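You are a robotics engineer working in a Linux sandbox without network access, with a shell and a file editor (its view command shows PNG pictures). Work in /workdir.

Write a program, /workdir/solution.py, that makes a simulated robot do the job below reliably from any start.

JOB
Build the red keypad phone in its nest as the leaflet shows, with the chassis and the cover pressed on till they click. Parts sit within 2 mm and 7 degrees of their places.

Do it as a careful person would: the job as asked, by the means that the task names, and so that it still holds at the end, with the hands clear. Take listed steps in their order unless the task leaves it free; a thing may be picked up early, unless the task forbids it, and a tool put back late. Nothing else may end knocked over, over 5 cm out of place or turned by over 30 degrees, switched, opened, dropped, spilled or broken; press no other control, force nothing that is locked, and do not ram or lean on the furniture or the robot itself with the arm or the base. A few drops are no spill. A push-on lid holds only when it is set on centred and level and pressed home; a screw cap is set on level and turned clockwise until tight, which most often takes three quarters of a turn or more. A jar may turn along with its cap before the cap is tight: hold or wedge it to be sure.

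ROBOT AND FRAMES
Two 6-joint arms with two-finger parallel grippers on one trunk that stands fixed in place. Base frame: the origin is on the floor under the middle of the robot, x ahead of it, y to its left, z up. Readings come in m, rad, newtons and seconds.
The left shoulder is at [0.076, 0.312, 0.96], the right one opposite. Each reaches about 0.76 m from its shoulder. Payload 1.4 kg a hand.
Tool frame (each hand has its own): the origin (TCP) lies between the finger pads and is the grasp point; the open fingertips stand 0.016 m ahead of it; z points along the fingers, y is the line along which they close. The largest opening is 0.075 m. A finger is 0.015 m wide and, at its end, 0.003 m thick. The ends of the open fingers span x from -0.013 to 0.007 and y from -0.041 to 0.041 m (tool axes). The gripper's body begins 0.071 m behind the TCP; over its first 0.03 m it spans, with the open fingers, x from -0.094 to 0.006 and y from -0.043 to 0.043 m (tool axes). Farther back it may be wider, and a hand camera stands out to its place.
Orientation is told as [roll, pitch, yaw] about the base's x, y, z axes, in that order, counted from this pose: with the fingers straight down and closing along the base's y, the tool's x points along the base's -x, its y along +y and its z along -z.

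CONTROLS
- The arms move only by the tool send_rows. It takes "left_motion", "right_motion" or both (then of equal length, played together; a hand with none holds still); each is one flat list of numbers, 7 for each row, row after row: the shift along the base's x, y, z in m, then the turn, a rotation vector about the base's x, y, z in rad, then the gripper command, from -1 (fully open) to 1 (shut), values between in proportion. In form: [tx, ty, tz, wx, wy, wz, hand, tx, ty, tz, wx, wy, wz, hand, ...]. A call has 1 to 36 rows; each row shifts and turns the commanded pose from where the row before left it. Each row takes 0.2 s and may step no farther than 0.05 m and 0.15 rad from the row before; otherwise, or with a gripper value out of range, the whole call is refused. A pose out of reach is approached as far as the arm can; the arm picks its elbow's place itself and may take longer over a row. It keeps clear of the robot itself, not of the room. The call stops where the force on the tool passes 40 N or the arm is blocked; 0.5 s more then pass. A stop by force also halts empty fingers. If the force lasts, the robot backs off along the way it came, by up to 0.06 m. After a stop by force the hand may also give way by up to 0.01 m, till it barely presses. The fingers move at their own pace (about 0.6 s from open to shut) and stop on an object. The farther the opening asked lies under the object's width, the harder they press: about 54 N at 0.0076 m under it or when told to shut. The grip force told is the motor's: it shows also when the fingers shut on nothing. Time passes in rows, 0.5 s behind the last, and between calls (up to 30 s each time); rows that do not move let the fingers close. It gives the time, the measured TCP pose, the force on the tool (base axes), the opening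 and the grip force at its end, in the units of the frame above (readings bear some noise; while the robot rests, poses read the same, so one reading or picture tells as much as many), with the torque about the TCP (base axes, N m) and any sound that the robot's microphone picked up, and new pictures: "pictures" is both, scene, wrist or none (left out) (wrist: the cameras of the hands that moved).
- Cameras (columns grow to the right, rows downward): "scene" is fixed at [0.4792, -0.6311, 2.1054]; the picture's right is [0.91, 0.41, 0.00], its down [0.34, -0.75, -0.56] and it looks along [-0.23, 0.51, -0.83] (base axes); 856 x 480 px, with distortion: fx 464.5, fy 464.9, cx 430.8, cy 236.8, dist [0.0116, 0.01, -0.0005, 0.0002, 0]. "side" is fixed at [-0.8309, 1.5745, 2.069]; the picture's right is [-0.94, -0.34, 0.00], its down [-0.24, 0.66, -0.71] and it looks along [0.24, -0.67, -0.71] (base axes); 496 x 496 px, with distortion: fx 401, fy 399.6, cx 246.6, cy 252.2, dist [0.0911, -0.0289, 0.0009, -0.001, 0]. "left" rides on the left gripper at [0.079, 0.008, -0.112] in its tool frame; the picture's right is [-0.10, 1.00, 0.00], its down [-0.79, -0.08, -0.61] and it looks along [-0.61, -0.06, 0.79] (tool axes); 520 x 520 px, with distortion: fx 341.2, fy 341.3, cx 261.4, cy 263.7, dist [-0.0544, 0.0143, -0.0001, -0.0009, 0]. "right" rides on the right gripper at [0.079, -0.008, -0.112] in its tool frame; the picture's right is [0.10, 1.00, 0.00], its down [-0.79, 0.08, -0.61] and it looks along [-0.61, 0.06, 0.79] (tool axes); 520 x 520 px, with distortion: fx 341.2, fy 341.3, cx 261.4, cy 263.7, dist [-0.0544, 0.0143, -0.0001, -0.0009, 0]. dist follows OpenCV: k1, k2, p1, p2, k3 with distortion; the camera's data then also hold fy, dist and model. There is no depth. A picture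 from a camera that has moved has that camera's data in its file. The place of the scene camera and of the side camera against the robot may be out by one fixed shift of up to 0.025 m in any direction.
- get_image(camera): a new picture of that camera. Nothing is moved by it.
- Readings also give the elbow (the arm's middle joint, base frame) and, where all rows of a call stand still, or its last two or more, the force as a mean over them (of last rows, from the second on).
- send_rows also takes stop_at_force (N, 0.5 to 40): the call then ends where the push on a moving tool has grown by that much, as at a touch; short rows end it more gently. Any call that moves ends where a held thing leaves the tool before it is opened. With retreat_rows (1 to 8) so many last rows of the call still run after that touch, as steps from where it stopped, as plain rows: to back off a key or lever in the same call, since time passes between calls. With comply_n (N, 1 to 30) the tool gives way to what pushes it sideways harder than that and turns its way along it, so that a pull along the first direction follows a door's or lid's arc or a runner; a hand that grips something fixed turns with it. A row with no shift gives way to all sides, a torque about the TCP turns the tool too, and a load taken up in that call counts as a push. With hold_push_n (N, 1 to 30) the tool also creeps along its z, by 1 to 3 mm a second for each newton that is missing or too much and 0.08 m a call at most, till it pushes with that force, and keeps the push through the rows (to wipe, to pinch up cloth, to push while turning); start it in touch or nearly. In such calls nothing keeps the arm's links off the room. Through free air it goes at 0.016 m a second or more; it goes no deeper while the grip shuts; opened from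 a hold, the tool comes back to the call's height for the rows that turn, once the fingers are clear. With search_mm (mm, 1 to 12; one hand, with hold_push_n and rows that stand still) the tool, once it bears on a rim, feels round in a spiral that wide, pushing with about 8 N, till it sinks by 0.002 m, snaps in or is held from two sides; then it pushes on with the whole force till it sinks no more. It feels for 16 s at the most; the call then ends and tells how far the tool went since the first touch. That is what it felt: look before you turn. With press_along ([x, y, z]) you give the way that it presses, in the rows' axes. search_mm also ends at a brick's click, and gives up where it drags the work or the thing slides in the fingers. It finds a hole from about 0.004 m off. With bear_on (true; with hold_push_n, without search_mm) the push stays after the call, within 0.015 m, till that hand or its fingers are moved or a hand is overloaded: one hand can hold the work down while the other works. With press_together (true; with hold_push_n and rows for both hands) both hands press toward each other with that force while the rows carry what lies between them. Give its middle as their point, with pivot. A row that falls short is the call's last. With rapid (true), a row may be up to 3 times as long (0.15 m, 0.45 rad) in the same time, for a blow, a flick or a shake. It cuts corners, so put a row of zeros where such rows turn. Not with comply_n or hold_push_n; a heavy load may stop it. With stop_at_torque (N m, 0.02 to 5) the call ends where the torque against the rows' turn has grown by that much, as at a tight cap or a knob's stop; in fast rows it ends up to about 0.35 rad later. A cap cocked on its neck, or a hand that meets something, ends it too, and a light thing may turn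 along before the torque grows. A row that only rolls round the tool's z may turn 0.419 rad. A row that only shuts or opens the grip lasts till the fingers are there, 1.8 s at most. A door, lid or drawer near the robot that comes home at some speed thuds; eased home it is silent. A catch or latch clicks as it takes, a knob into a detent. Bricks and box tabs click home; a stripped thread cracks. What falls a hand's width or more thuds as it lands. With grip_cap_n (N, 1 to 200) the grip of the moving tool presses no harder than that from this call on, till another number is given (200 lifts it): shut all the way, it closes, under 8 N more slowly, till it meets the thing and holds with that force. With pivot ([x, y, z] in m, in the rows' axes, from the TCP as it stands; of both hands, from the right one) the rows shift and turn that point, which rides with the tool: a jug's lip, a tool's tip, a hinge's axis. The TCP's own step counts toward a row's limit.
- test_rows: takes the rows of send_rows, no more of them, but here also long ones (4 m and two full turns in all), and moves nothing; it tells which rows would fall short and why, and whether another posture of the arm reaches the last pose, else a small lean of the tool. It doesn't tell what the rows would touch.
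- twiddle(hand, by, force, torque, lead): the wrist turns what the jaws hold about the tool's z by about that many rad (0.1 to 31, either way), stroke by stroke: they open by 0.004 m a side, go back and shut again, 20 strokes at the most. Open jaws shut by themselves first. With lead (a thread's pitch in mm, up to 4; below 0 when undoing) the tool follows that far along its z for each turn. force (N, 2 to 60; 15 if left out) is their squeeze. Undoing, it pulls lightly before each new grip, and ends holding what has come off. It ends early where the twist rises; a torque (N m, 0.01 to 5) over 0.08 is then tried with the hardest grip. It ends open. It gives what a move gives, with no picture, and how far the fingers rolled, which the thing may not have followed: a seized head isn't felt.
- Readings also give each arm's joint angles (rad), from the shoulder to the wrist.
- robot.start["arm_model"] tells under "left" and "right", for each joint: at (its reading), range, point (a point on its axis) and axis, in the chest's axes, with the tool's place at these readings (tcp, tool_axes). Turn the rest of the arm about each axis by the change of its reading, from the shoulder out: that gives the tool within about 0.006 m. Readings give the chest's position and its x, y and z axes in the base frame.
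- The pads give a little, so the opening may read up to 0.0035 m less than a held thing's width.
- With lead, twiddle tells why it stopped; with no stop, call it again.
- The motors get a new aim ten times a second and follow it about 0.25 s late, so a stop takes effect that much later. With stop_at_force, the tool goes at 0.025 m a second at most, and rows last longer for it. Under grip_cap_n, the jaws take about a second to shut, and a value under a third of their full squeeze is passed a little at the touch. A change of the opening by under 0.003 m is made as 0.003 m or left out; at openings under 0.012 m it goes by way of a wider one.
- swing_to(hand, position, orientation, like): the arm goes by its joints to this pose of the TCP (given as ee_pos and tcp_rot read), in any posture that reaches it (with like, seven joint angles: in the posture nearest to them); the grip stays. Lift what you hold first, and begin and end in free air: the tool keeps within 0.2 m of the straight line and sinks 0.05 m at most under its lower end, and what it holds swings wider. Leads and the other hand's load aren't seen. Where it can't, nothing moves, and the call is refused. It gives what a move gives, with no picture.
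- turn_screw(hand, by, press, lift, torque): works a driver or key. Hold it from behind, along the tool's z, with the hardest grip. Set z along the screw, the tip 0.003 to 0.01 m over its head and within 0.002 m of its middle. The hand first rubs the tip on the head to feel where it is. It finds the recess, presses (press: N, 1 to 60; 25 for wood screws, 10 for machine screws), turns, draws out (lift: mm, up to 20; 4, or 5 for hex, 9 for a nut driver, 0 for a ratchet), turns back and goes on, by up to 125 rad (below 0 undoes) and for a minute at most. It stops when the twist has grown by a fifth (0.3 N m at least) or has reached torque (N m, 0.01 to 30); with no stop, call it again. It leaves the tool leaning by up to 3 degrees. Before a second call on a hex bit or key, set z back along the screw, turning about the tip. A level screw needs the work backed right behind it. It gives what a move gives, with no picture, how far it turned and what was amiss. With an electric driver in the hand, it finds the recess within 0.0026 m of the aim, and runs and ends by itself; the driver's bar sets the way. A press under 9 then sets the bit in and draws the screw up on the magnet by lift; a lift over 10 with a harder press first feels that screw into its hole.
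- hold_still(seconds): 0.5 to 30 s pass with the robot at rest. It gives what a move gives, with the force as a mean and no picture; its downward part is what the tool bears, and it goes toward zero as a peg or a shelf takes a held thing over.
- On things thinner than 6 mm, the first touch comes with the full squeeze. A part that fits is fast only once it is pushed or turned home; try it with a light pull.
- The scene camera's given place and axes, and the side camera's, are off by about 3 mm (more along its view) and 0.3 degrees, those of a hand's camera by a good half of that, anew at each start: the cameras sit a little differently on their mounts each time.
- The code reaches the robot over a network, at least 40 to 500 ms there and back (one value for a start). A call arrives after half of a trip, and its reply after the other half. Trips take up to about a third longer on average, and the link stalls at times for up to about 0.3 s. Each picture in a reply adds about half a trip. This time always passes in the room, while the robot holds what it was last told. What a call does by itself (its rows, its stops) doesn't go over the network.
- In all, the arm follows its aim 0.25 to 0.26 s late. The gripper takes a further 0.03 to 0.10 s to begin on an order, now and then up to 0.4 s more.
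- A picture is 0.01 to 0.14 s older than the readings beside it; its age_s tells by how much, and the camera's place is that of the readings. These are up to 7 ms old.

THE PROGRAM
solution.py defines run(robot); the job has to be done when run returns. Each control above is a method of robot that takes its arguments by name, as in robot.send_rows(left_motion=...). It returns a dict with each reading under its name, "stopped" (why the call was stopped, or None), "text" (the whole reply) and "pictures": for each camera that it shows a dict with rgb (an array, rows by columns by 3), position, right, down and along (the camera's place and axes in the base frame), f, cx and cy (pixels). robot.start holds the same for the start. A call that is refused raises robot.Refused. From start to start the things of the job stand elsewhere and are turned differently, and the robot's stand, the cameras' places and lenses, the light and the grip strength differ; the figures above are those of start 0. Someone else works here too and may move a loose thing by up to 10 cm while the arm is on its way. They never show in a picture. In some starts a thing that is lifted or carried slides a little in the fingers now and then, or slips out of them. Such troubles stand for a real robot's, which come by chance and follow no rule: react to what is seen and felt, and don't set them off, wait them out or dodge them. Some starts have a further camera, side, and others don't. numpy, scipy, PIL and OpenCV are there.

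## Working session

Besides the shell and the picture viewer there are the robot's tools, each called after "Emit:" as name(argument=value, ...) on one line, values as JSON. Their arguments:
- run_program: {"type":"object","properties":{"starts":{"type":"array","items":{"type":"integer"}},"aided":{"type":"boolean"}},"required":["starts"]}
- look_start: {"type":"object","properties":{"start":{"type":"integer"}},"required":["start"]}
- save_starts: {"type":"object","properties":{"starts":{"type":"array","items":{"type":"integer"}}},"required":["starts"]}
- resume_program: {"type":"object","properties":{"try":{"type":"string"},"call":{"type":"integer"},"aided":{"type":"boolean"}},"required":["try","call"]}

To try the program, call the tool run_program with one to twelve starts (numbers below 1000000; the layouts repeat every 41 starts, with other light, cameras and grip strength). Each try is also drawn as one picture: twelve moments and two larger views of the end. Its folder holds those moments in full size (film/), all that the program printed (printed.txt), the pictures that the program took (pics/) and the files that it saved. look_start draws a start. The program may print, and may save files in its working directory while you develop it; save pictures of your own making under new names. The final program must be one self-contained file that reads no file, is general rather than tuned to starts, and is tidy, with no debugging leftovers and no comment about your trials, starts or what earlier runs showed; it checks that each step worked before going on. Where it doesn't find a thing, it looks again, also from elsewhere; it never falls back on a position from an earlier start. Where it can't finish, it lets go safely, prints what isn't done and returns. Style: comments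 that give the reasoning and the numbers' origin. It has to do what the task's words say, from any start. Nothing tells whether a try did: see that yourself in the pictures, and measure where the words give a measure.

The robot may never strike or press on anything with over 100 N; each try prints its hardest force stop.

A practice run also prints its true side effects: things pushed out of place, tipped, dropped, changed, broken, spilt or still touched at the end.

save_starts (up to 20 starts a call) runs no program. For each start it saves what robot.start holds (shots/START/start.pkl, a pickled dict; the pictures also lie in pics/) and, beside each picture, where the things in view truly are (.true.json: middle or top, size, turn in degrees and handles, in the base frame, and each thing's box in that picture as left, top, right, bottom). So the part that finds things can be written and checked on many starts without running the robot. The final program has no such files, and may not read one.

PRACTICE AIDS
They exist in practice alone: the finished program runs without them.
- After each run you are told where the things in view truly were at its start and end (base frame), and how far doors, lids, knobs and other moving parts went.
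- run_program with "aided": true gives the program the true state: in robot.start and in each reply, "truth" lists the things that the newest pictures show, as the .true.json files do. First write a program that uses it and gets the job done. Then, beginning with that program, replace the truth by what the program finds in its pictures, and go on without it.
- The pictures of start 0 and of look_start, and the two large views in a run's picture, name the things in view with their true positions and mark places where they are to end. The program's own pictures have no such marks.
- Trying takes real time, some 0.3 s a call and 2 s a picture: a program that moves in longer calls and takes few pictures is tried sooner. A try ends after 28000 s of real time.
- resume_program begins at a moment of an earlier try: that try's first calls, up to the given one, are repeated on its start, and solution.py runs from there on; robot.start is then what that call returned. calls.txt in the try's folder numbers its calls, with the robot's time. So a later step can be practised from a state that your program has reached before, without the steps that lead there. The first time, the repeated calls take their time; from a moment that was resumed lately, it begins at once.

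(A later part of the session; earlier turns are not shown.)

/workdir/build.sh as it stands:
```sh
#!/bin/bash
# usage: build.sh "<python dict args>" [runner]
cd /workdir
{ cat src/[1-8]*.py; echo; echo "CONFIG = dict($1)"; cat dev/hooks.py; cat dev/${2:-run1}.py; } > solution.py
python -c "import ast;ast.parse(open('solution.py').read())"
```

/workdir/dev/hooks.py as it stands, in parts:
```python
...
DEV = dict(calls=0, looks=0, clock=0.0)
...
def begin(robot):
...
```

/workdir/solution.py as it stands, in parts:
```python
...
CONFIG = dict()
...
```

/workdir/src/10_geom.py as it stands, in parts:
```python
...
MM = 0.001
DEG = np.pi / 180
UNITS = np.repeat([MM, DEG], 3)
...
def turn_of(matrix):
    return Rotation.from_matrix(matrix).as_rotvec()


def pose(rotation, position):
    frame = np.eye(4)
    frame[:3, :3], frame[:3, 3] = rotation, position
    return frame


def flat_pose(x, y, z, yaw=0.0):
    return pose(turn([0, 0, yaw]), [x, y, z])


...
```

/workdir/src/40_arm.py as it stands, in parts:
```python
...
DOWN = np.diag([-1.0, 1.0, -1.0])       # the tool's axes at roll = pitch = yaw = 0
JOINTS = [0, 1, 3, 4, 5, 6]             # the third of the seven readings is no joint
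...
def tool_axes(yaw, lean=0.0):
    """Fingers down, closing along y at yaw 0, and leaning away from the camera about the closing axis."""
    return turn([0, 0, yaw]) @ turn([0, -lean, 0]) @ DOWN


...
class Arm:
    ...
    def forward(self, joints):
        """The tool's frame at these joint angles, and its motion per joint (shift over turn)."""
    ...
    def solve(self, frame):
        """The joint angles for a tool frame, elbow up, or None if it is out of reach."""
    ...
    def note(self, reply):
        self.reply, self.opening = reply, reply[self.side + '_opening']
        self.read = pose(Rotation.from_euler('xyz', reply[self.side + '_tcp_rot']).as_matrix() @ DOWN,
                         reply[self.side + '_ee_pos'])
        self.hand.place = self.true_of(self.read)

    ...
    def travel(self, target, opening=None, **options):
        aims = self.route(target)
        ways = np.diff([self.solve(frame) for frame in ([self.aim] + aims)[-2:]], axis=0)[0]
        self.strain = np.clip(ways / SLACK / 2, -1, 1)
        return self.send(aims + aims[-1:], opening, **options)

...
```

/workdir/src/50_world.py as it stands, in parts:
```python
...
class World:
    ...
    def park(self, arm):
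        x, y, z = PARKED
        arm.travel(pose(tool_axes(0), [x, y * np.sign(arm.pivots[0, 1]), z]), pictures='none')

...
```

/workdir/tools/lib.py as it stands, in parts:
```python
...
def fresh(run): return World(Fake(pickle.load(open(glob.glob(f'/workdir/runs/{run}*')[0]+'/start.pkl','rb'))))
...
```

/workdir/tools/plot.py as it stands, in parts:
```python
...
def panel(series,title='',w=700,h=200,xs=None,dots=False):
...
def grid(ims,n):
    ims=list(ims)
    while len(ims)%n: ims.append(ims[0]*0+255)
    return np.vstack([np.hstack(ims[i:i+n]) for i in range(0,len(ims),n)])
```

```bash
cd /workdir && cat > dev/exp1.py <<'E'
def run(robot):
    job, index = begin(robot); W = job.world; r = job.robot
    L, R = W.arms['left'], W.arms['right']
    homes = [pose(tool_axes(-np.pi / 2, 0), [0.42, 0.15, 0.83]), pose(tool_axes(0, 20 * DEG), [0.53, -0.28, 0.83])]
    for a, h in zip((L, R), homes): a.travel(h, pictures='none')
    P = lambda o: np.r_[o['left_ee_pos'], o['right_ee_pos']] / MM
    def rows(*ds, **kw):
        m = [x for d in ds for x in (list(np.array(d[:3]) * MM) + (list(d[3:]) or [0, 0, 0]) + [-1])]
        return P(r.send_rows(left_motion=m, right_motion=m, **kw))
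    Z = (0, 0, 0)
    def trial(name, f, back, n=9):
        out = []
        for k in range(n):
            a = rows((0, 0, 8), (0, 0, -4), (0, 0, -4), Z)
            b = f(); out.append(np.r_[b, b - a])
            if back: rows(back)
        out = np.array(out)[1:]
        print(f'{name:10s} abs', np.round(out[:, :6].std(0, ddof=1) * 100), 'rel', np.round(out[:, 6:].std(0, ddof=1) * 100), 'mean', out[:, 6:].mean(0), flush=True)
    which = int(robot.start['left_ee_pos'][0] * 1e4) % 2 if 0 else CONFIG['pick'](robot)
    if which == 0:
        trial('1row', lambda: rows((0, 0, -5)), (0, 0, 5))
        trial('1row+still', lambda: rows((0, 0, -5), Z), (0, 0, 5))
        trial('3row+still', lambda: rows((0, 0, -2), (0, 0, -1.5), (0, 0, -1.5), Z), (0, 0, 5))
        trial('big', lambda: rows((6, 6, -12), Z), (-6, -6, 12))
        trial('rapid', lambda: rows((0, 0, -5), Z, rapid=True), (0, 0, 5))
        trial('0.1', lambda: rows(*[(0, 0, -0.1)] * 20), (0, 0, 2))
        trial('stopforce', lambda: rows((0, 0, -5), stop_at_force=30), (0, 0, 5))
    else:
        trial('turn', lambda: rows((0, 0, 0, 0, 0, 0.002), Z), (0, 0, 0, 0, 0, -0.002))
        trial('comply', lambda: rows((0, 0, -5), Z, comply_n=30), (0, 0, 5))
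        def reading(f): return [float(x) for x in Rotation.from_matrix(f[:3, :3] @ DOWN).as_euler('xyz')]
        def swing(dz):
            for s, h in zip(('left', 'right'), homes): o = r.swing_to(hand=s, position=[float(x) for x in h[:3, 3] + [0, 0, dz * MM]], orientation=reading(h))
            return P(o)
        try:
            t0 = DEV['clock']; trial('swing', lambda: swing(-5), (0, 0, 5)); print(DEV['clock'] - t0)
            out = []
            for k in range(9): swing(5); out.append(swing(0))
            print('swing only', np.round(np.std(out[1:], 0, ddof=1) * 100))
        except Exception as e: print('swing', e)
        def creep():
            for s in ('left', 'right'): o = r.send_rows(**{s + '_motion': [0, 0, 0, 0, 0, 0, -1] * 2}, hold_push_n=3, press_along=[0, 0, -1])
            return P(o)
        try:
            for k in range(7):
                swing(5); a = rows((0, 0, 8), (0, 0, -4), (0, 0, -4), Z); b = creep(); c = rows(Z); print('creep', b - a, c - b)
        except Exception as e: print('creep', e)
E
python - <<'E'
import pickle
for s in (4,5): print(pickle.load(open(f'/workdir/shots/{s}/start.pkl','rb'))['left_ee_pos'])
E
./build.sh "pick=lambda robot: int(abs(robot.start['left_ee_pos'][1]-0.1037-0.3)>0 and robot.start['left_ee_pos'][0]!=__import__('pickle').load(open('/workdir/shots/4/start.pkl','rb'))['left_ee_pos'][0] and abs(robot.start['left_ee_pos'][0]-__import__('pickle').load(open('/workdir/shots/4/start.pkl','rb'))['left_ee_pos'][0])>0.002)" exp1
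```

```text
[0.2513, 0.1037, 1.0132]
[0.3126, 0.1188, 0.955]
```

Emit:
run_program(starts=[4,5])

```text
start 4: the program ran to its end; ended at 257 s after 191 calls; force stops 0; side effects: none; picture: runs/018_start4/film.png
truly, at the start (base frame, m): face shell middle [0.263, 0.246, 0.755], turned -92.0 degrees; earpiece middle [0.494, 0.28, 0.752], turned -92.0 degrees; display middle [0.428, 0.283, 0.752], turned -92.0 degrees; keypad middle [0.425, 0.199, 0.752], turned -92.0 degrees; microphone middle [0.491, 0.196, 0.752], turned -92.0 degrees; main board middle [0.349, 0.243, 0.751], turned -92.0 degrees; camera middle [0.441, -0.149, 0.753], turned -88.0 degrees; torch lamp middle [0.443, -0.193, 0.753], turned -88.0 degrees; loudspeaker middle [0.378, -0.276, 0.753], turned -88.0 degrees; vibration motor middle [0.445, -0.237, 0.753], turned -88.0 degrees; small battery middle [0.373, -0.162, 0.753], turned -88.0 degrees; aerial middle [0.376, -0.224, 0.753], turned -88.0 degrees; test card middle [0.446, -0.281, 0.75], turned -88.0 degrees; chassis middle [0.239, 0.016, 0.746], turned 28.0 degrees; battery cover middle [0.516, 0.047, 0.744], turned -91.0 degrees; blue parts mat middle [0.324, -0.22, 0.745], turned -88.0 degrees
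truly, at the end (base frame, m): face shell middle [0.263, 0.246, 0.755], turned -92.0 degrees; earpiece middle [0.494, 0.28, 0.752], turned -92.0 degrees; display middle [0.428, 0.283, 0.752], turned -92.0 degrees; keypad middle [0.425, 0.199, 0.752], turned -92.0 degrees; main board middle [0.349, 0.243, 0.751], turned -92.0 degrees; camera middle [0.441, -0.149, 0.753], turned -88.0 degrees; torch lamp middle [0.443, -0.193, 0.753], turned -88.0 degrees; loudspeaker middle [0.378, -0.276, 0.753], turned -88.0 degrees; vibration motor middle [0.445, -0.237, 0.753], turned -88.0 degrees; small battery middle [0.373, -0.162, 0.753], turned -88.0 degrees; aerial middle [0.376, -0.224, 0.753], turned -88.0 degrees; test card middle [0.446, -0.281, 0.75], turned -88.0 degrees; chassis middle [0.239, 0.016, 0.746], turned 28.0 degrees; battery cover middle [0.516, 0.047, 0.744], turned -91.0 degrees; blue parts mat middle [0.371, 0.242, 0.745], turned -92.0 degrees; blue parts mat middle [0.324, -0.22, 0.745], turned -88.0 degrees
1row       abs [67.0 59.0 77.0 78.0 64.0 59.0] rel [ 67.0  94.0 109.0  77.0  46.0  92.0] mean [ 0.5 -0.4 -3.1  0.3  0.3 -2.6]
1row+still abs [ 45.0  48.0  60.0 121.0  46.0 127.0] rel [ 72.0  47.0 137.0  74.0  57.0  99.0] mean [ 0.3 -0.3 -3.5  0.1 -0.1 -3.0]
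3row+still abs [56.0 48.0 52.0 88.0 18.0 75.0] rel [ 37.0  63.0 109.0  99.0  39.0 103.0] mean [ 0.0 -0.1 -3.7 -0.0 -0.5 -3.0]
big        abs [ 75.0 110.0  77.0 101.0  72.0  74.0] rel [ 74.0 119.0 100.0 139.0  41.0  84.0] mean [  5.4   4.3 -10.7   3.9   3.2 -11.7]
rapid      abs [78.0 47.0 84.0 73.0 48.0 78.0] rel [ 57.0  50.0  83.0 104.0  54.0 121.0] mean [ 0.6 -0.4 -2.9  0.6  0.2 -2.6]
0.1        abs [41.0 27.0 38.0 44.0 38.0 34.0] rel [110.0  68.0 100.0  76.0  51.0  77.0] mean [-0.3  0.3 -1.9 -0.5  0.3 -1.5]
stopforce  abs [46.0 65.0 66.0 85.0 84.0 84.0] rel [58.0 63.0 57.0 91.0 72.0 77.0] mean [ 0.7 -0.2 -3.1  0.1 -0.0 -3.0]

start 5: the program ran to its end; ended at 231 s after 170 calls; force stops 0; side effects: none; picture: runs/018_start5/film.png
truly, at the start (base frame, m): face shell middle [0.245, 0.265, 0.755], turned -110.0 degrees; earpiece middle [0.475, 0.224, 0.752], turned -110.0 degrees; display middle [0.413, 0.247, 0.752], turned -110.0 degrees; keypad middle [0.384, 0.168, 0.752], turned -110.0 degrees; microphone middle [0.446, 0.145, 0.752], turned -110.0 degrees; main board middle [0.325, 0.235, 0.751], turned -110.0 degrees; camera middle [0.484, -0.142, 0.753], turned -90.0 degrees; torch lamp middle [0.484, -0.186, 0.753], turned -90.0 degrees; loudspeaker middle [0.416, -0.266, 0.753], turned -90.0 degrees; vibration motor middle [0.484, -0.23, 0.753], turned -90.0 degrees; small battery middle [0.416, -0.152, 0.753], turned -90.0 degrees; aerial middle [0.416, -0.214, 0.753], turned -90.0 degrees; test card middle [0.484, -0.274, 0.75], turned -90.0 degrees; chassis middle [0.254, -0.054, 0.746], turned 22.0 degrees; battery cover middle [0.457, -0.353, 0.744], turned 160.0 degrees; blue parts mat middle [0.346, 0.227, 0.745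], turned -110.0 degrees
truly, at the end (base frame, m): face shell middle [0.245, 0.265, 0.755], turned -110.0 degrees; earpiece middle [0.475, 0.224, 0.752], turned -110.0 degrees; display middle [0.413, 0.247, 0.752], turned -110.0 degrees; keypad middle [0.384, 0.168, 0.752], turned -110.0 degrees; microphone middle [0.446, 0.145, 0.752], turned -110.0 degrees; main board middle [0.325, 0.235, 0.751], turned -110.0 degrees; camera middle [0.484, -0.142, 0.753], turned -90.0 degrees; torch lamp middle [0.484, -0.186, 0.753], turned -90.0 degrees; loudspeaker middle [0.416, -0.266, 0.753], turned -90.0 degrees; vibration motor middle [0.484, -0.23, 0.753], turned -90.0 degrees; small battery middle [0.416, -0.152, 0.753], turned -90.0 degrees; aerial middle [0.416, -0.214, 0.753], turned -90.0 degrees; test card middle [0.484, -0.274, 0.75], turned -90.0 degrees; chassis middle [0.254, -0.054, 0.746], turned 22.0 degrees; battery cover middle [0.457, -0.353, 0.744], turned 160.0 degrees; blue parts mat middle [0.346, 0.227, 0.745], turned -110.0 degrees
turn       abs [44.0 32.0 67.0 15.0 15.0 64.0] rel [26.0 29.0 25.0 10.0 21.0 13.0] mean [-0.2  0.2 -0.2 -0.0 -0.0 -0.2]
comply     abs [47.0 24.0 64.0 71.0 64.0 51.0] rel [22.0 29.0 64.0 60.0 63.0 53.0] mean [ 0.4 -0.3 -3.5  0.4 -0.0 -2.7]
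swing      abs [38.0 20.0 23.0 42.0 49.0 49.0] rel [83.0 41.0 90.0 78.0 40.0 76.0] mean [ 0.1  0.2 -3.5  0.7 -0.3 -2.8]
47.400000000000006
swing only [18.0 23.0 31.0 28.0 47.0 31.0]
creep [-0.2 -0.1 -3.1  1.2  0.7 -1.0] [ 0.0  0.0  0.0 -0.1  0.0  0.1]
creep [ 0.3 -0.4 -3.8 -0.5 -0.4 -2.4] [ 0.0  0.0 -0.1  0.0  0.0 -0.1]
creep [ 0.7 -0.5 -2.4  0.6 -0.5 -2.5] [0.0 0.1 0.0 0.2 0.7 0.5]
creep [ 0.5 -0.2 -3.6  1.1  0.4 -1.8] [ 0.0  0.1  0.0 -0.1 -0.2  0.0]
creep [ 0.4 -0.5 -2.8  0.0  0.0 -2.6] [0.0 0.0 0.0 0.0 0.0 0.1]
creep [-0.3  0.2 -2.6  1.0  0.2 -1.8] [ 0.0  0.0 -0.1 -0.3 -0.4 -0.4]
creep [ 0.2 -0.5 -3.2  0.6 -0.3 -2.8] [ 0.0  0.0  0.0 -0.1  0.0  0.1]
```

```bash
cd /workdir && cat > dev/exp2.py <<'E'
def run(robot):
    job, index = begin(robot); W = job.world; r = job.robot
    L = W.arms['left']
    h = pose(tool_axes(-np.pi / 2, 0), [0.42, 0.15, 0.83]); L.travel(h, pictures='none')
    P = lambda o: (np.array(o['left_ee_pos']) - h[:3, 3]) / MM
    def reading(f): return [float(x) for x in Rotation.from_matrix(f[:3, :3] @ DOWN).as_euler('xyz')]
    def swing(d): return P(r.swing_to(hand='left', position=[float(x) for x in h[:3, 3] + np.array(d) * MM], orientation=reading(h)))
    def show(name, a): print(name, f"{DEV['clock']:.0f}"); print(np.array(a).T, flush=True)
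    show('swing same', [swing((0, 0, 0)) for k in range(10)])
    show('swing y', [swing((0, y * 0.5, 0)) for y in list(range(12)) + list(range(12, 0, -1))])
    show('swing z', [swing((0, 0, z)) for z in (5, 0) * 6])
    swing((0, 0, 0))
    show('turns', [P(r.send_rows(left_motion=[0, 0, 0, 0, 0, 0.001, -1, 0, 0, 0, 0, 0, -0.001, -1] * 2)) for k in range(8)])
    try:
        show('pivot y', [P(r.send_rows(left_motion=[0, 0, 0, 0.001 * s, 0, 0, -1], pivot=[0, 0, 0.5])) for s in [1] * 12 + [-1] * 12])
    except Exception as e: print(e)
    show('rows y', [P(r.send_rows(left_motion=[0, 0.0005 * s, 0, 0, 0, 0, -1])) for s in [1] * 12 + [-1] * 12])
    show('comply y', [P(r.send_rows(left_motion=[0, 0.0005 * s, 0, 0, 0, 0, -1], comply_n=30)) for s in [1] * 12 + [-1] * 12])
E
./build.sh "" exp2
```

```text
(no output)
```

Emit:
run_program(starts=[4], aided=true)

```text
start 4: the program ran to its end; ended at 121 s after 128 calls; force stops 0; side effects: none; picture: runs/019_start4/film.png
truly, at the start (base frame, m): face shell middle [0.263, 0.246, 0.755], turned -92.0 degrees; earpiece middle [0.494, 0.28, 0.752], turned -92.0 degrees; display middle [0.428, 0.283, 0.752], turned -92.0 degrees; keypad middle [0.425, 0.199, 0.752], turned -92.0 degrees; microphone middle [0.491, 0.196, 0.752], turned -92.0 degrees; main board middle [0.349, 0.243, 0.751], turned -92.0 degrees; camera middle [0.441, -0.149, 0.753], turned -88.0 degrees; torch lamp middle [0.443, -0.193, 0.753], turned -88.0 degrees; loudspeaker middle [0.378, -0.276, 0.753], turned -88.0 degrees; vibration motor middle [0.445, -0.237, 0.753], turned -88.0 degrees; small battery middle [0.373, -0.162, 0.753], turned -88.0 degrees; aerial middle [0.376, -0.224, 0.753], turned -88.0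 degrees; test card middle [0.446, -0.281, 0.75], turned -88.0 degrees; chassis middle [0.239, 0.016, 0.746], turned 28.0 degrees; battery cover middle [0.516, 0.047, 0.744], turned -91.0 degrees; blue parts mat middle [0.324, -0.22, 0.745], turned -88.0 degrees
truly, at the end (base frame, m): face shell middle [0.263, 0.246, 0.755], turned -92.0 degrees; earpiece middle [0.494, 0.28, 0.752], turned -92.0 degrees; display middle [0.428, 0.283, 0.752], turned -92.0 degrees; keypad middle [0.425, 0.199, 0.752], turned -92.0 degrees; microphone middle [0.491, 0.196, 0.752], turned -92.0 degrees; main board middle [0.349, 0.243, 0.751], turned -92.0 degrees; camera middle [0.441, -0.149, 0.753], turned -88.0 degrees; torch lamp middle [0.443, -0.193, 0.753], turned -88.0 degrees; loudspeaker middle [0.378, -0.276, 0.753], turned -88.0 degrees; vibration motor middle [0.445, -0.237, 0.753], turned -88.0 degrees; small battery middle [0.373, -0.162, 0.753], turned -88.0 degrees; aerial middle [0.376, -0.224, 0.753], turned -88.0 degrees; test card middle [0.446, -0.281, 0.75], turned -88.0 degrees; chassis middle [0.239, 0.016, 0.746], turned 28.0 degrees; battery cover middle [0.516, 0.047, 0.744], turned -91.0 degrees; blue parts mat middle [0.371, 0.242, 0.745], turned -92.0 degrees
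swing same 14
[[ 0.0 -0.1 -0.1 -0.1 -0.1 -0.1 -0.1 -0.1 -0.1 -0.2]
 [-0.9 -1.0 -0.9 -0.9 -0.9 -0.8 -0.8 -0.8 -0.8 -0.7]
 [ 1.7  1.5  1.5  1.5  1.5  1.5  1.4  1.4  1.4  1.4]]
swing y 35
[[-0.2 -0.2  0.4  0.3 -0.5 -0.6 -0.6 -0.6 -0.5 -0.5 -1.0 -1.0 -1.4 -1.4 -1.7 -1.5 -1.5 -1.5 -1.4 -1.1 -0.8 -0.7 -1.0 -0.9]
 [-0.7 -0.7  0.4  0.2  1.1  1.1  2.0  2.0  2.9  2.9  4.1  4.1  5.3  5.3  5.1  5.0  5.0  4.2  4.2  3.7  2.9  3.2  2.4  2.4]
 [ 1.4  1.3  1.5  1.2  0.3  0.3  0.0  0.0 -0.6 -0.6 -1.1 -1.1 -1.9 -1.9 -2.1 -1.9 -1.8 -1.5 -1.5 -1.2 -0.9 -1.0 -1.0 -0.9]]
swing z 45
[[-0.4  0.9 -0.7  1.1 -0.7  1.0 -0.7  0.7 -0.6  0.8 -0.7  1.0]
 [ 1.3  0.2  0.8  0.3  0.8  0.4  0.9  0.0  1.0  0.1  1.3  0.2]
 [ 2.6  2.0  3.0  2.2  2.9  2.2  2.6  2.2  2.4  2.0  2.9  2.1]]
turns 58
[[1.0 0.8 0.8 0.6 0.5 0.6 0.6 0.6]
 [0.2 0.1 0.3 0.4 0.1 0.3 0.6 0.6]
 [2.1 1.9 1.6 1.3 1.3 1.3 1.1 1.1]]
pivot y 79
[[ 0.4  0.3  0.7  0.3  2.1  1.4  1.7  1.6  1.8  1.7  0.7  0.5  0.5 -0.2 -0.6 -1.0 -0.6 -0.6 -0.9 -0.8  0.3 -0.3 -0.2 -0.4]
 [ 0.2  0.0  0.7 -0.4  2.2  1.8  1.5  2.0  2.0  1.8  4.1  4.2  4.2  4.4  5.0  4.9  5.5  5.4  5.1  4.7  2.0  1.5  1.4  1.0]
 [ 1.2  1.2  1.1  1.1  1.1  0.6  1.1  0.1  0.1  0.4 -0.5 -0.5 -0.5 -0.5 -0.8 -1.0 -1.1 -0.9 -0.8 -0.5  0.3 -0.1  0.0  0.0]]
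rows y 100
[[-0.3 -0.1  0.3  0.1  0.1 -1.2 -0.9 -0.5 -0.7 -0.5 -0.5 -1.0 -1.2 -1.2 -1.3 -1.1 -1.1 -1.3 -1.2 -1.2 -1.3 -0.3  0.3  0.3]
 [ 1.2  1.5  2.4  2.0  2.7  3.1  3.5  3.8  4.3  5.6  5.6  6.3  6.1  5.6  5.4  4.3  4.6  4.0  4.0  4.0  3.7  3.0  2.4  2.5]
 [ 0.1  0.0  0.1 -0.1 -0.7 -1.4 -1.5 -1.6 -1.4 -1.9 -1.9 -2.6 -2.8 -2.4 -2.5 -2.4 -2.1 -2.3 -2.3 -2.3 -2.0 -1.1 -0.7 -0.5]]
comply y 121
[[ 0.3  0.4  0.4  0.4  0.7  0.8  0.7  0.6  0.4  0.4 -0.4 -0.2 -0.2 -0.4 -0.4 -0.6 -0.5 -0.7 -0.8 -0.8 -0.8  0.8  0.8  0.7]
 [ 2.4  2.6  2.6  2.6  3.0  3.7  3.3  4.3  4.1  4.1  5.1  5.4  5.4  5.2  5.2  4.7  4.7  4.2  4.0  3.5  3.6  2.3  2.3  1.8]
 [-0.5 -0.5 -0.5 -0.5 -0.4 -0.7 -0.7 -0.7 -0.8 -0.8 -1.4 -1.4 -1.4 -1.4 -1.4 -1.4 -1.4 -1.2 -1.1 -1.1 -1.1  0.1  0.1  0.4]]
```

```bash
cd /workdir && cat > dev/exp3.py <<'E'
def run(robot):
    job, index = begin(robot); W = job.world; r = job.robot; rng = np.random.default_rng(0); LOG = []
    def reading(f): return [float(x) for x in Rotation.from_matrix(f[:3, :3] @ DOWN).as_euler('xyz')]
    def swing(a, f, tag, like=True):
        kw = dict(like=[float(x) for x in a.reply[a.side + '_joint angles']]) if like else {}
        o = r.swing_to(hand=a.side, position=[float(x) for x in f[:3, 3]], orientation=reading(f), **kw); a.note(o); a.aim = f
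        LOG.append(dict(side=a.side, tag=tag, c=a.solve(f), q=a.solve(a.read), J=a.forward(a.solve(a.read))[1], qr=np.array(o[a.side + '_joint angles'])[JOINTS], t=o['clock'], read=a.read, aim=f))
        return a.read[:3, 3] / MM
    for side, h in (('left', pose(tool_axes(-np.pi / 2, 0), [0.42, 0.15, 0.83])), ('right', pose(tool_axes(0, 20 * DEG), [0.55, -0.28, 0.83]))):
        a = W.arms[side]; a.travel(h, pictures='none'); c0 = a.solve(h)
        if side == 'left':
            p = np.array([swing(a, flat_pose(0, y * MM, 0) @ h, 'y') for y in 3 + np.arange(16) * 0.25]); print((p - p[0]).T)
        d = np.zeros(6)
        for k in range(90):
            d = 0.6 * d + rng.normal(size=6) * np.array([5, 10, 8, 8, 6, 6]) * 1e-3 * (1 if k % 3 else 0.4)
            swing(a, a.forward(c0 + d)[0], 'rand')
        W.park(a)
    pickle.dump(LOG, open('log.pkl', 'wb'))
E
./build.sh "" exp3
```

```text
(no output)
```

Emit:
run_program(starts=[4], aided=true)

```text
start 4: the program ran to its end; ended at 190 s after 200 calls; force stops 0; side effects: none; picture: runs/020_start4/film.png
truly, at the start (base frame, m): face shell middle [0.263, 0.246, 0.755], turned -92.0 degrees; earpiece middle [0.494, 0.28, 0.752], turned -92.0 degrees; display middle [0.428, 0.283, 0.752], turned -92.0 degrees; keypad middle [0.425, 0.199, 0.752], turned -92.0 degrees; microphone middle [0.491, 0.196, 0.752], turned -92.0 degrees; main board middle [0.349, 0.243, 0.751], turned -92.0 degrees; camera middle [0.441, -0.149, 0.753], turned -88.0 degrees; torch lamp middle [0.443, -0.193, 0.753], turned -88.0 degrees; loudspeaker middle [0.378, -0.276, 0.753], turned -88.0 degrees; vibration motor middle [0.445, -0.237, 0.753], turned -88.0 degrees; small battery middle [0.373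, -0.162, 0.753], turned -88.0 degrees; aerial middle [0.376, -0.224, 0.753], turned -88.0 degrees; test card middle [0.446, -0.281, 0.75], turned -88.0 degrees; chassis middle [0.239, 0.016, 0.746], turned 28.0 degrees; battery cover middle [0.516, 0.047, 0.744], turned -91.0 degrees; blue parts mat middle [0.324, -0.22, 0.745], turned -88.0 degrees
truly, at the end (base frame, m): face shell middle [0.263, 0.246, 0.755], turned -92.0 degrees; earpiece middle [0.494, 0.28, 0.752], turned -92.0 degrees; display middle [0.428, 0.283, 0.752], turned -92.0 degrees; keypad middle [0.425, 0.199, 0.752], turned -92.0 degrees; main board middle [0.349, 0.243, 0.751], turned -92.0 degrees; camera middle [0.441, -0.149, 0.753], turned -88.0 degrees; torch lamp middle [0.443, -0.193, 0.753], turned -88.0 degrees; loudspeaker middle [0.378, -0.276, 0.753], turned -88.0 degrees; vibration motor middle [0.445, -0.237, 0.753], turned -88.0 degrees; small battery middle [0.373, -0.162, 0.753], turned -88.0 degrees; aerial middle [0.376, -0.224, 0.753], turned -88.0 degrees; test card middle [0.446, -0.281, 0.75], turned -88.0 degrees; chassis middle [0.239, 0.016, 0.746], turned 28.0 degrees; battery cover middle [0.516, 0.047, 0.744], turned -91.0 degrees; thumb nut middle [0.269, 0.444, 0.747], turned -90.0 degrees; stop sleeve middle [0.339, 0.454, 0.752], turned -90.0 degrees
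[[ 0.0 -0.7 -0.7 -0.7 -1.0 -1.0 -0.8 -0.8 -0.8 -0.8 -0.4 -0.5 -0.5 -0.5 -1.2 -1.3]
 [ 0.0  0.3  0.3  0.3  1.2  1.7  1.7  1.7  1.9  1.9  2.6  2.5  2.6  2.6  3.9  3.8]
 [ 0.0 -0.6 -0.6 -0.6 -2.1 -2.4 -2.3 -2.3 -2.3 -2.3 -2.4 -2.5 -2.5 -2.5 -2.2 -2.3]]
```

```bash
cd /workdir && cat > tools/k5.py <<'E'
import pickle,numpy as np,cv2,sys
from plot import *
np.set_printoptions(precision=2,suppress=True,linewidth=200,floatmode='fixed')
L=pickle.load(open('/workdir/runs/020_start4/log.pkl','rb')); ims=[]
print(np.diff([d['t'] for d in L])[10:40])
for j in range(6):
    xs=[];ys=[]
    for side in('left','right'):
        D=[d for d in L if d['side']==side and d['tag']=='rand']; c=np.array([d['c'] for d in D])*1e3; q=np.array([d['q'] for d in D])*1e3
        xs.append((c[1:]-q[:-1])[:,j]); ys.append((c-q)[1:,j])
    ims.append(panel(ys,f'j{j} lag after vs free lag',600,400,xs,True))
cv2.imwrite('/workdir/view/p.png',grid(ims,3))
E
python tools/k5.py
```

```text
[0.90 0.90 0.80 0.90 0.90 0.90 0.90 0.90 0.90 0.80 0.90 0.90 0.90 0.90 0.80 0.90 0.90 0.90 0.90 0.90 0.90 0.90 0.80 0.90 0.90 0.90 0.90 0.90 0.90 0.80]
```

View /workdir/view/p.png

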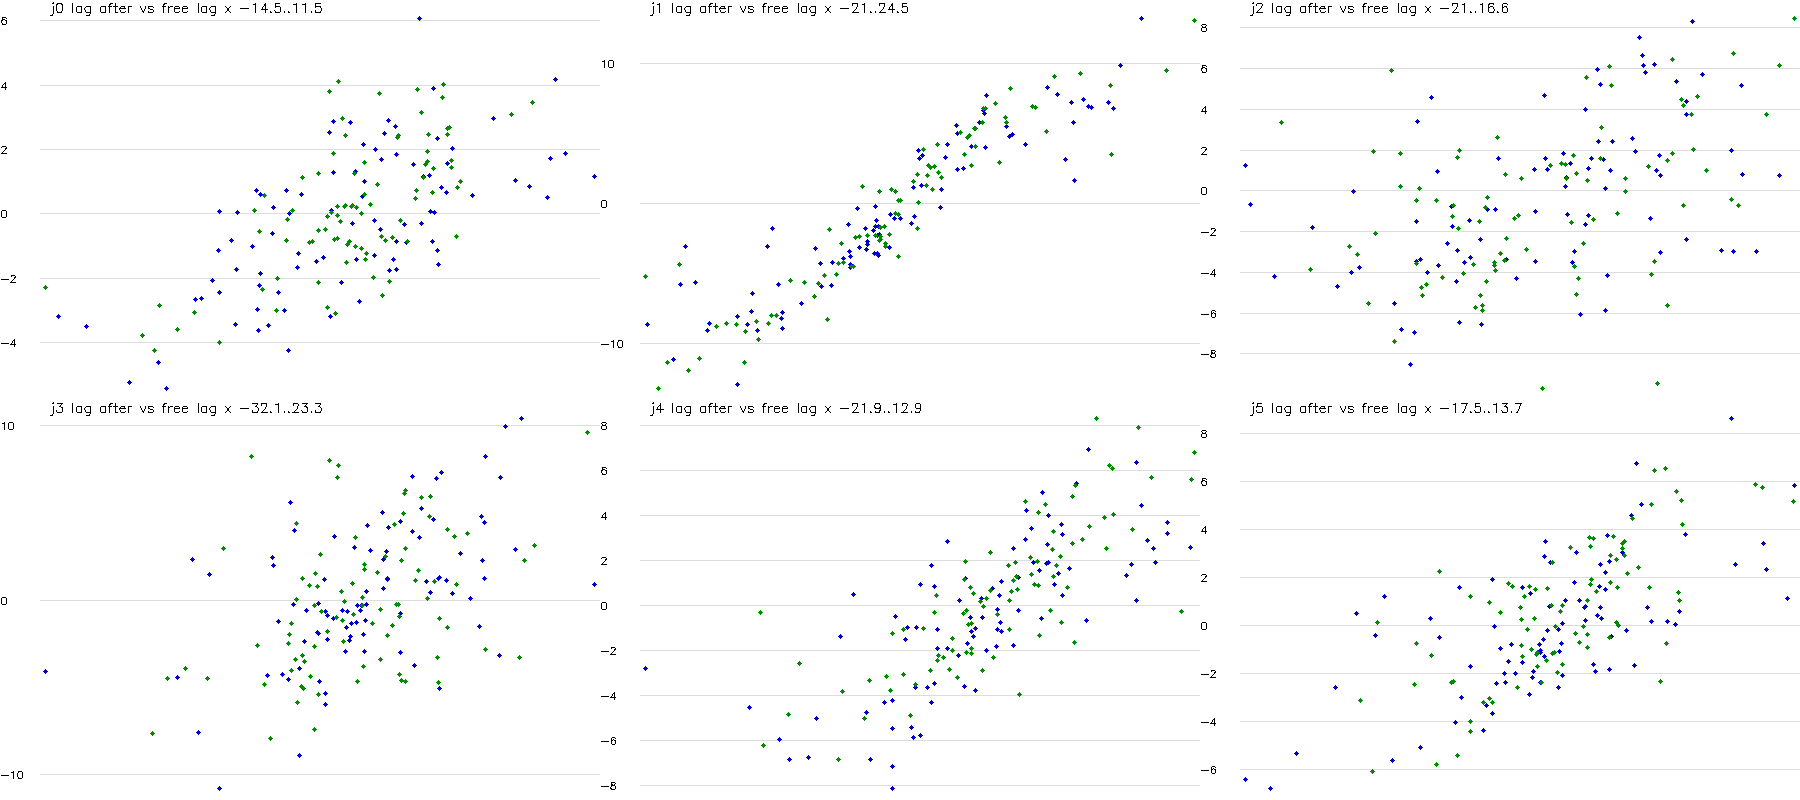

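```bash
cd /workdir && export OMP_NUM_THREADS=1 OPENBLAS_NUM_THREADS=1 && head -c 1500 runs/020_start4/calls.txt; cat > tools/k6.py <<'E'
import lib; from lib import *
from plot import panel,grid
L=pickle.load(open('/workdir/runs/020_start4/log.pkl','rb')); W=fresh('020')
def rounded(f,dp,dr):
    e=Rotation.from_matrix(f[:3,:3]@DOWN).as_euler('xyz'); return pose(Rotation.from_euler('xyz',np.round(e,dr)).as_matrix()@DOWN,np.round(f[:3,3],dp))
for dp,dr in((6,6),(3,6),(3,3),(3,2)):
    X=[];Y=[]
    for side in('left','right'):
        D=[d for d in L if d['side']==side and d['tag']=='rand']; c=np.array([W.arms[side].solve(rounded(d['aim'],dp,dr)) for d in D])*1e3; q=np.array([d['q'] for d in D])*1e3
        X.append(c[1:]-q[:-1]); Y.append((c-q)[1:])
    x,y=np.vstack(X),np.vstack(Y); res=[]
    for j in range(6):
        F=np.stack([np.exp(-.5*((x[:,j]-m)/3)**2) for m in range(-24,25,4)]+[x[:,j]],1); w=np.linalg.solve(F.T@F+.01*np.eye(14),F.T@y[:,j]); res.append(y[:,j]-F@w)
    print(dp,dr,np.std(res,1))
    if (dp,dr)==(3,3): cv2.imwrite('/workdir/view/p.png',grid([panel([a[:,j] for a in Y],f'j{j}',600,400,[a[:,j] for a in X],True) for j in range(6)],3)); print(np.corrcoef(res))
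E
python tools/k6.py
```

```text
1 4.7 s send_rows
2 5.6 s swing_to
3 6.5 s swing_to
4 7.4 s swing_to
5 8.2 s swing_to
6 9.1 s swing_to
7 10.0 s swing_to
8 11.0 s swing_to
9 11.9 s swing_to
10 12.7 s swing_to
11 13.6 s swing_to
12 14.5 s swing_to
13 15.4 s swing_to
14 16.3 s swing_to
15 17.1 s swing_to
16 18.0 s swing_to
17 18.9 s swing_to
18 19.8 s swing_to
19 20.7 s swing_to
20 21.6 s swing_to
21 22.5 s swing_to
22 23.3 s swing_to
23 24.2 s swing_to
24 25.1 s swing_to
25 26.0 s swing_to
26 26.9 s swing_to
27 27.7 s swing_to
28 28.6 s swing_to
29 29.5 s swing_to
30 30.4 s swing_to
31 31.3 s swing_to
32 32.2 s swing_to
33 33.1 s swing_to
34 34.0 s swing_to
35 34.8 s swing_to
36 35.7 s swing_to
37 36.6 s swing_to
38 37.5 s swing_to
39 38.4 s swing_to
40 39.3 s swing_to
41 40.2 s swing_to
42 41.0 s swing_to
43 41.9 s swing_to
44 42.8 s swing_to
45 43.7 s swing_to
46 44.6 s swing_to
47 45.5 s swing_to
48 46.4 s swing_to
49 47.3 s swing_to
50 48.1 s swing_to
51 49.0 s swing_to
52 49.9 s swing_to
53 50.8 s swing_to
54 51.7 s swing_to
55 52.7 s swing_to
56 53.6 s swing_to
57 54.5 s swing_to
58 55.4 s swing_to
59 56.3 s swing_to
60 57.2 s swing_to
61 58.1 s swing_to
62 59.0 s swing_to
63 59.8 s swing_to
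64 60.7 s swing_to
65 61.6 s swing_to
66 62.5 s swing_to
67 63.4 s swing_to
68 64.3 s swing_to
69 65.1 s swing_to
70 66.0 s swing_to
71 66.9 s swing_to
72 67.8 s swing_to
73 68.7 s swing_to
74 69.6 s swing_to
75 70.6 s swing_to
76 71.5 s swing_to
77 72.4 s swing_to
78 73.2 s swing_to
79 74.1 s swing_to
80 75.0 s swi6 6 [1.58 1.77 3.19 3.42 1.94 1.97]
3 6 [1.69 1.82 3.64 3.46 1.94 2.03]
3 3 [1.68 1.83 3.65 3.47 1.95 2.04]
[[ 1.    0.03 -0.11  0.01  0.44  0.39]
 [ 0.03  1.   -0.47  0.45  0.13  0.02]
 [-0.11 -0.47  1.   -0.74 -0.18 -0.03]
 [ 0.01  0.45 -0.74  1.    0.09 -0.11]
 [ 0.44  0.13 -0.18  0.09  1.    0.32]
 [ 0.39  0.02 -0.03 -0.11  0.32  1.  ]]
3 2 [1.82 2.19 4.67 4.82 2.41 2.48]
```

```bash
cd /workdir && export OMP_NUM_THREADS=1 OPENBLAS_NUM_THREADS=1 && cat > tools/k7.py <<'E'
import lib; from lib import *
np.set_printoptions(precision=1,suppress=True,linewidth=200,floatmode='fixed')
L=pickle.load(open('/workdir/runs/020_start4/log.pkl','rb'))
for side in('left','right'):
    D=[d for d in L if d['side']==side and d['tag']=='rand']; c=np.array([d['c'] for d in D])*1e3; q=np.array([d['q'] for d in D])*1e3; J=D[0]['J']
    dc=np.diff(c,axis=0); l=c-q; x=c[1:]-q[:-1]; y=l[1:]
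    def cv(X,y,lam=1.):
        X=np.c_[X,np.ones(len(X))]; H=X@np.linalg.solve(X.T@X+lam*np.eye(X.shape[1]),X.T); return (y-H@y)/(1-np.diag(H))
    S=np.array([3,8,5,5,5,4])
    for n,F in(('own',lambda j:np.c_[np.clip(x[:,j],-S[j],S[j]),x[:,j]]),('l0',lambda j:np.c_[np.clip(x[:,j],-S[j],S[j]),x[:,j],l[:-1,j]]),('cross',lambda j:np.c_[np.clip(x,-S,S),dc,x[:,j]])):
        R=np.array([cv(F(j),y[:,j]) for j in range(6)]).T; print(side,n,R.std(0),(R@J[:3].T).std(0)*10)
    if side=='left':
        for k in range(24): print('dc',dc[k],'free',x[k],'dq',x[k]-y[k],'|dp|',np.linalg.norm(J[:3]@dc[k]).round(1))
E
python tools/k7.py
```

```text
left own [1.7 2.0 3.2 3.4 2.1 2.1] [6.4 6.8 6.6]
left l0 [1.7 2.0 3.3 3.5 2.2 2.1] [6.4 6.6 6.6]
left cross [1.9 2.0 3.3 3.6 2.3 2.3] [6.6 6.9 6.8]
dc [  6.4   9.7  -6.4 -10.3  -3.2  -0.1] free [  9.4  13.8 -13.5  -4.5  -2.8   0.7] dq [  7.7  10.6 -13.5   0.2  -0.8  -0.3] |dp| 5.4
dc [-14.3  -5.8  -8.2  -1.9  -1.5  -2.2] free [-12.6  -2.7  -8.2  -6.5  -3.4  -1.2] dq [ -9.1   0.6 -12.8   2.4  -1.5   1.0] |dp| 7.4
dc [3.9 2.8 4.6 9.1 0.8 1.4] free [ 0.4 -0.4  9.2  0.2 -1.1 -0.8] dq [ 3.1  0.7  5.4 -0.3  0.3  0.0] |dp| 4.6
dc [ 6.0 -1.5 -2.8 -6.3 -0.7  1.3] free [ 3.3 -2.6  1.0 -5.8 -2.1  0.5] dq [ 3.6  0.4  0.3 -5.2  0.2  2.6] |dp| 3.9
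dc [-6.0 -3.9  3.0  7.9  3.6  1.6] free [-6.3 -6.9  3.7  7.3  1.4 -0.5] dq [-6.4 -3.7  9.6  0.4 -1.1 -3.4] |dp| 4.1
dc [ 0.2 -0.8  5.6  5.2 -2.1  2.5] free [ 0.3 -4.0 -0.3 12.2  0.4  5.3] dq [ 1.7 -0.2 -1.3 10.9  0.6  4.6] |dp| 3.3
dc [ 8.1  7.9  3.0 -4.2 10.5  9.6] free [ 6.7  4.0  4.0 -2.9 10.3 10.3] dq [ 3.8 -0.2  3.0 -6.5  7.7  7.8] |dp| 3.7
dc [ 7.2 10.1  2.5 -9.7 -2.5 -2.1] free [10.1 14.3  3.5 -6.0  0.1  0.5] dq [ 8.2  7.0  2.0 -3.6 -0.7  1.2] |dp| 5.5
dc [-7.3 -5.5  0.0  6.1 -4.3 -6.8] free [-5.4  1.7  1.6  3.7 -3.6 -7.5] dq [-5.4 -1.5  4.5 -0.8 -0.1 -2.4] |dp| 3.1
dc [ -4.0 -16.6  12.6  -2.5   2.2  -4.0] free [ -3.9 -13.4   9.6   2.0  -1.2  -9.1] dq [-0.5 -0.4  1.3  1.3 -0.1 -3.5] |dp| 4.3
dc [  7.7  14.9  -1.3 -15.2  -0.3   3.2] free [  4.3   2.0   7.0 -14.5  -1.5  -2.4] dq [ 3.4 -1.5  0.8 -3.8  0.2 -1.6] |dp| 6.8
dc [-1.3 -6.7 -0.0  4.3 -2.1  0.1] free [-0.5 -3.3  6.2 -6.5 -3.8 -0.7] dq [ 1.7 -0.1 -0.5 -2.5  0.6  1.7] |dp| 2.5
dc [-2.5 18.5 -4.3  1.7 -1.9 -8.7] free [ -4.7  15.3   2.3  -2.2  -6.3 -11.1] dq [ -3.7   7.8   4.0  -1.6  -2.0 -11.6] |dp| 6.1
dc [-8.2 -2.6  0.5 16.5 -3.4 11.4] free [-9.2  4.8 -1.1 15.9 -7.6 11.9] dq [-4.5 -0.2  2.3  5.4 -0.8  8.5] |dp| 5.2
dc [ 0.9 -1.6 -5.7 -2.8  3.1 -0.8] free [-3.7  3.4 -9.2  7.6 -3.8  2.6] dq [ -3.9   3.7 -12.5  12.6  -5.5   1.0] |dp| 3.4
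dc [  1.9 -13.1 -12.8 -10.6   4.3   3.0] free [  2.1 -13.4  -9.4 -15.6   6.0   4.6] dq [  0.3  -5.3  -2.5 -17.0   6.7   6.3] |dp| 11.4
dc [ -0.5 -12.8  10.1  -5.4  -4.7  -0.4] free [  1.4 -20.8   3.1  -3.9  -5.4  -2.1] dq [  1.8 -12.2  -2.9   1.5  -3.9  -0.1] |dp| 2.4
dc [-4.0  4.6 -2.8  7.4  1.3 -3.5] free [-4.4 -4.0  3.2  2.0 -0.3 -5.5] dq [-1.5  0.5  0.8 -0.3  1.7 -1.5] |dp| 2.5
dc [ 5.6 -6.3 11.5  9.9  6.0  4.4] free [  2.6 -10.9  13.9  12.2   4.0   0.4] dq [ 3.5 -7.8 16.9  4.0  3.0  1.5] |dp| 5.6
dc [  3.8  12.2  -3.8 -11.3  -2.3  -9.0] free [  2.9   9.1  -6.8  -3.1  -1.3 -10.1] dq [ 1.4  4.3 -5.0 -2.0 -0.8 -9.6] |dp| 5.2
dc [-4.5 -0.1 -4.7  1.3 -3.1 -0.1] free [-2.9  4.7 -6.5  0.3 -3.6 -0.6] dq [-3.0 -0.9 -2.0  0.6 -4.4  0.1] |dp| 1.9
dc [ 1.9 12.1 -1.1 12.4  9.1  6.2] free [ 2.0 17.8 -5.6 12.2  9.9  5.6] dq [ 3.4 11.0 -2.3  7.7  7.0  5.4] |dp| 5.7
dc [-12.5   6.3   2.2   2.5  -0.7  -0.9] free [-13.9  13.1  -1.1   7.0   2.2  -0.8] dq [-10.7   5.3  -0.1   2.3  -0.7   0.4] |dp| 6.1
dc [ 5.0 -9.9 -7.5 -2.2 -4.6 -0.2] free [ 1.8 -2.1 -8.5  2.4 -1.7 -1.4] dq [ 3.6 -0.2 -4.5  1.2  1.9  1.5] |dp| 7.3
right own [1.6 1.8 3.5 3.7 2.0 2.0] [6.9 7.1 9.4]
right l0 [1.5 1.9 3.5 3.7 2.0 2.0] [7.1 6.6 9.5]
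right cross [1.6 2.0 3.8 3.9 2.2 2.1] [ 7.4  6.8 10.1]
```

```bash
cd /workdir && export OMP_NUM_THREADS=1 OPENBLAS_NUM_THREADS=1 && cat > tools/v1.py <<'E'
import lib; from lib import *
np.set_printoptions(precision=2,suppress=True,linewidth=200,floatmode='fixed')
run=sys.argv[1]; W=fresh(run); prev=None; groups={}
for f in sorted(glob.glob(glob.glob(f'/workdir/runs/{run}*')[0]+'/looks/*.pkl')):
    L=pickle.load(open(f,'rb')); n=int(f[-7:-4]); true=L['state']['things'][L['side']+' hand']['place']; read=L['read']
    err=np.r_[true[:3,3]-read[:3,3],turn_of(true[:3,:3]@read[:3,:3].T)]/UNITS
    if prev is not None and prev[0]==(L['side'],L['root']) and np.linalg.norm(read[:3,3]-prev[1][:3,3])<0.03:
        big=np.linalg.norm(read[:3,3]-prev[1][:3,3])>0.008
        d=err-prev[2]; h=true[:3,1]; x=np.cross(h,[0,0,-1]); A=np.array([x,h,[0,0,1]])
        groups.setdefault((L['side'],L['root'],big),[]).append(np.r_[A@d[:3],A@d[3:]])
    if len(sys.argv)>2 and int(sys.argv[2])<=n<=int(sys.argv[3]): print(n,L['root'],err,read[:3,3]*1e3)
    prev=(L['side'],L['root']),read,err
for k,v in sorted(groups.items()): print(k,len(v),'rms',np.sqrt(np.mean(np.square(v),0)),'med',1.48*np.median(np.abs(v),0))
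E
python tools/v1.py 017_start7 128 142; python tools/v1.py 017_start45
```

```text
128 right mat [-1.12 -0.44  0.05  1.13  0.40  1.83] [ 596.30 -217.30  796.40]
129 right mat [-0.95 -0.66 -0.54  1.15  0.43  1.82] [ 598.80 -223.70  774.10]
130 right mat [-0.77 -1.68 -0.37  1.04  0.49  1.73] [ 599.60 -219.20  772.90]
131 right mat [-0.62 -2.55 -0.47  1.02  0.48  1.62] [ 598.80 -218.30  770.30]
132 right mat [-0.74 -2.88 -0.62  1.02  0.50  1.59] [ 597.90 -218.20  768.90]
133 right mat [-0.78 -1.73 -0.52  1.09  0.51  1.65] [ 599.90 -218.30  771.00]
134 right mat [-0.95 -1.73 -0.28  1.07  0.45  1.74] [ 599.00 -218.80  771.40]
135 right mat [-0.83 -1.88 -0.68  1.09  0.49  1.72] [ 597.80 -219.00  769.90]
136 right mat [-0.81 -2.02 -0.84  1.09  0.52  1.69] [ 597.50 -218.90  769.50]
137 right mat [-0.80 -2.03 -0.90  1.03  0.50  1.63] [ 595.40 -219.70  768.90]
138 right mat [-0.83 -1.67 -0.70  1.09  0.51  1.73] [ 598.00 -219.80  770.40]
139 right mat [-0.82 -1.41 -0.68  1.05  0.52  1.73] [ 597.70 -220.00  769.30]
140 right mat [-1.08 -1.03 -0.72  1.12  0.53  1.79] [ 599.20 -220.50  771.00]
141 right mat [-0.94 -1.86 -1.05  1.02  0.51  1.64] [ 597.20 -220.20  770.90]
142 right mat [-1.06 -1.46 -0.66  1.02  0.51  1.68] [ 595.70 -220.60  769.80]
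('left', 'chassis', np.False_) 3 rms [0.14 0.33 0.11 0.01 0.01 0.05] med [0.26 0.39 0.12 0.01 0.02 0.04]
('left', 'chassis', np.True_) 2 rms [0.21 0.53 0.17 0.05 0.02 0.08] med [0.28 0.62 0.20 0.07 0.03 0.11]
('left', 'left mat', np.False_) 17 rms [0.65 0.58 0.50 0.06 0.07 0.09] med [0.57 0.36 0.29 0.06 0.05 0.10]
('left', 'left mat', np.True_) 7 rms [0.82 0.59 0.29 0.07 0.10 0.10] med [0.62 0.31 0.29 0.09 0.12 0.10]
('left', 'nest', np.False_) 26 rms [0.52 0.58 0.85 0.05 0.08 0.08] med [0.50 0.74 0.39 0.03 0.05 0.08]
('left', 'nest', np.True_) 15 rms [1.07 0.78 0.91 0.04 0.09 0.17] med [1.15 0.78 0.67 0.05 0.09 0.13]
('right', 'nest', np.False_) 89 rms [0.77 0.79 0.50 0.05 0.07 0.09] med [0.77 0.58 0.54 0.05 0.05 0.08]
('right', 'nest', np.True_) 12 rms [0.40 0.59 0.51 0.05 0.10 0.10] med [0.10 0.51 0.54 0.04 0.04 0.07]
('right', 'right mat', np.False_) 46 rms [0.59 0.58 0.40 0.05 0.04 0.09] med [0.39 0.50 0.44 0.04 0.04 0.10]
('right', 'right mat', np.True_) 8 rms [0.84 0.25 0.36 0.08 0.08 0.08] med [0.39 0.23 0.39 0.09 0.05 0.09]
('left', 'chassis', np.False_) 2 rms [0.49 0.13 0.03 0.00 0.00 0.02] med [0.71 0.17 0.04 0.00 0.01 0.02]
('left', 'chassis', np.True_) 1 rms [0.88 0.38 0.12 0.00 0.01 0.18] med [1.30 0.57 0.17 0.00 0.02 0.27]
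('left', 'left mat', np.False_) 21 rms [0.60 0.31 0.24 0.06 0.05 0.08] med [0.46 0.31 0.23 0.07 0.05 0.08]
('left', 'left mat', np.True_) 6 rms [0.97 0.12 0.30 0.07 0.07 0.11] med [1.01 0.14 0.45 0.07 0.10 0.10]
('left', 'nest', np.False_) 30 rms [0.54 0.59 0.69 0.03 0.05 0.10] med [0.54 0.35 0.30 0.03 0.05 0.08]
('left', 'nest', np.True_) 14 rms [0.64 0.61 0.46 0.03 0.14 0.10] med [0.52 0.48 0.63 0.04 0.05 0.15]
('right', 'nest', np.True_) 1 rms [0.08 0.13 0.00 0.01 0.04 0.00] med [0.12 0.19 0.00 0.02 0.06 0.00]
('right', 'right mat', np.False_) 2 rms [1.53 0.08 0.10 0.07 0.03 0.17] med [2.21 0.10 0.14 0.10 0.04 0.21]
('right', 'right mat', np.True_) 1 rms [0.12 0.01 0.29 0.02 0.06 0.02] med [0.18 0.02 0.43 0.03 0.09 0.03]
```

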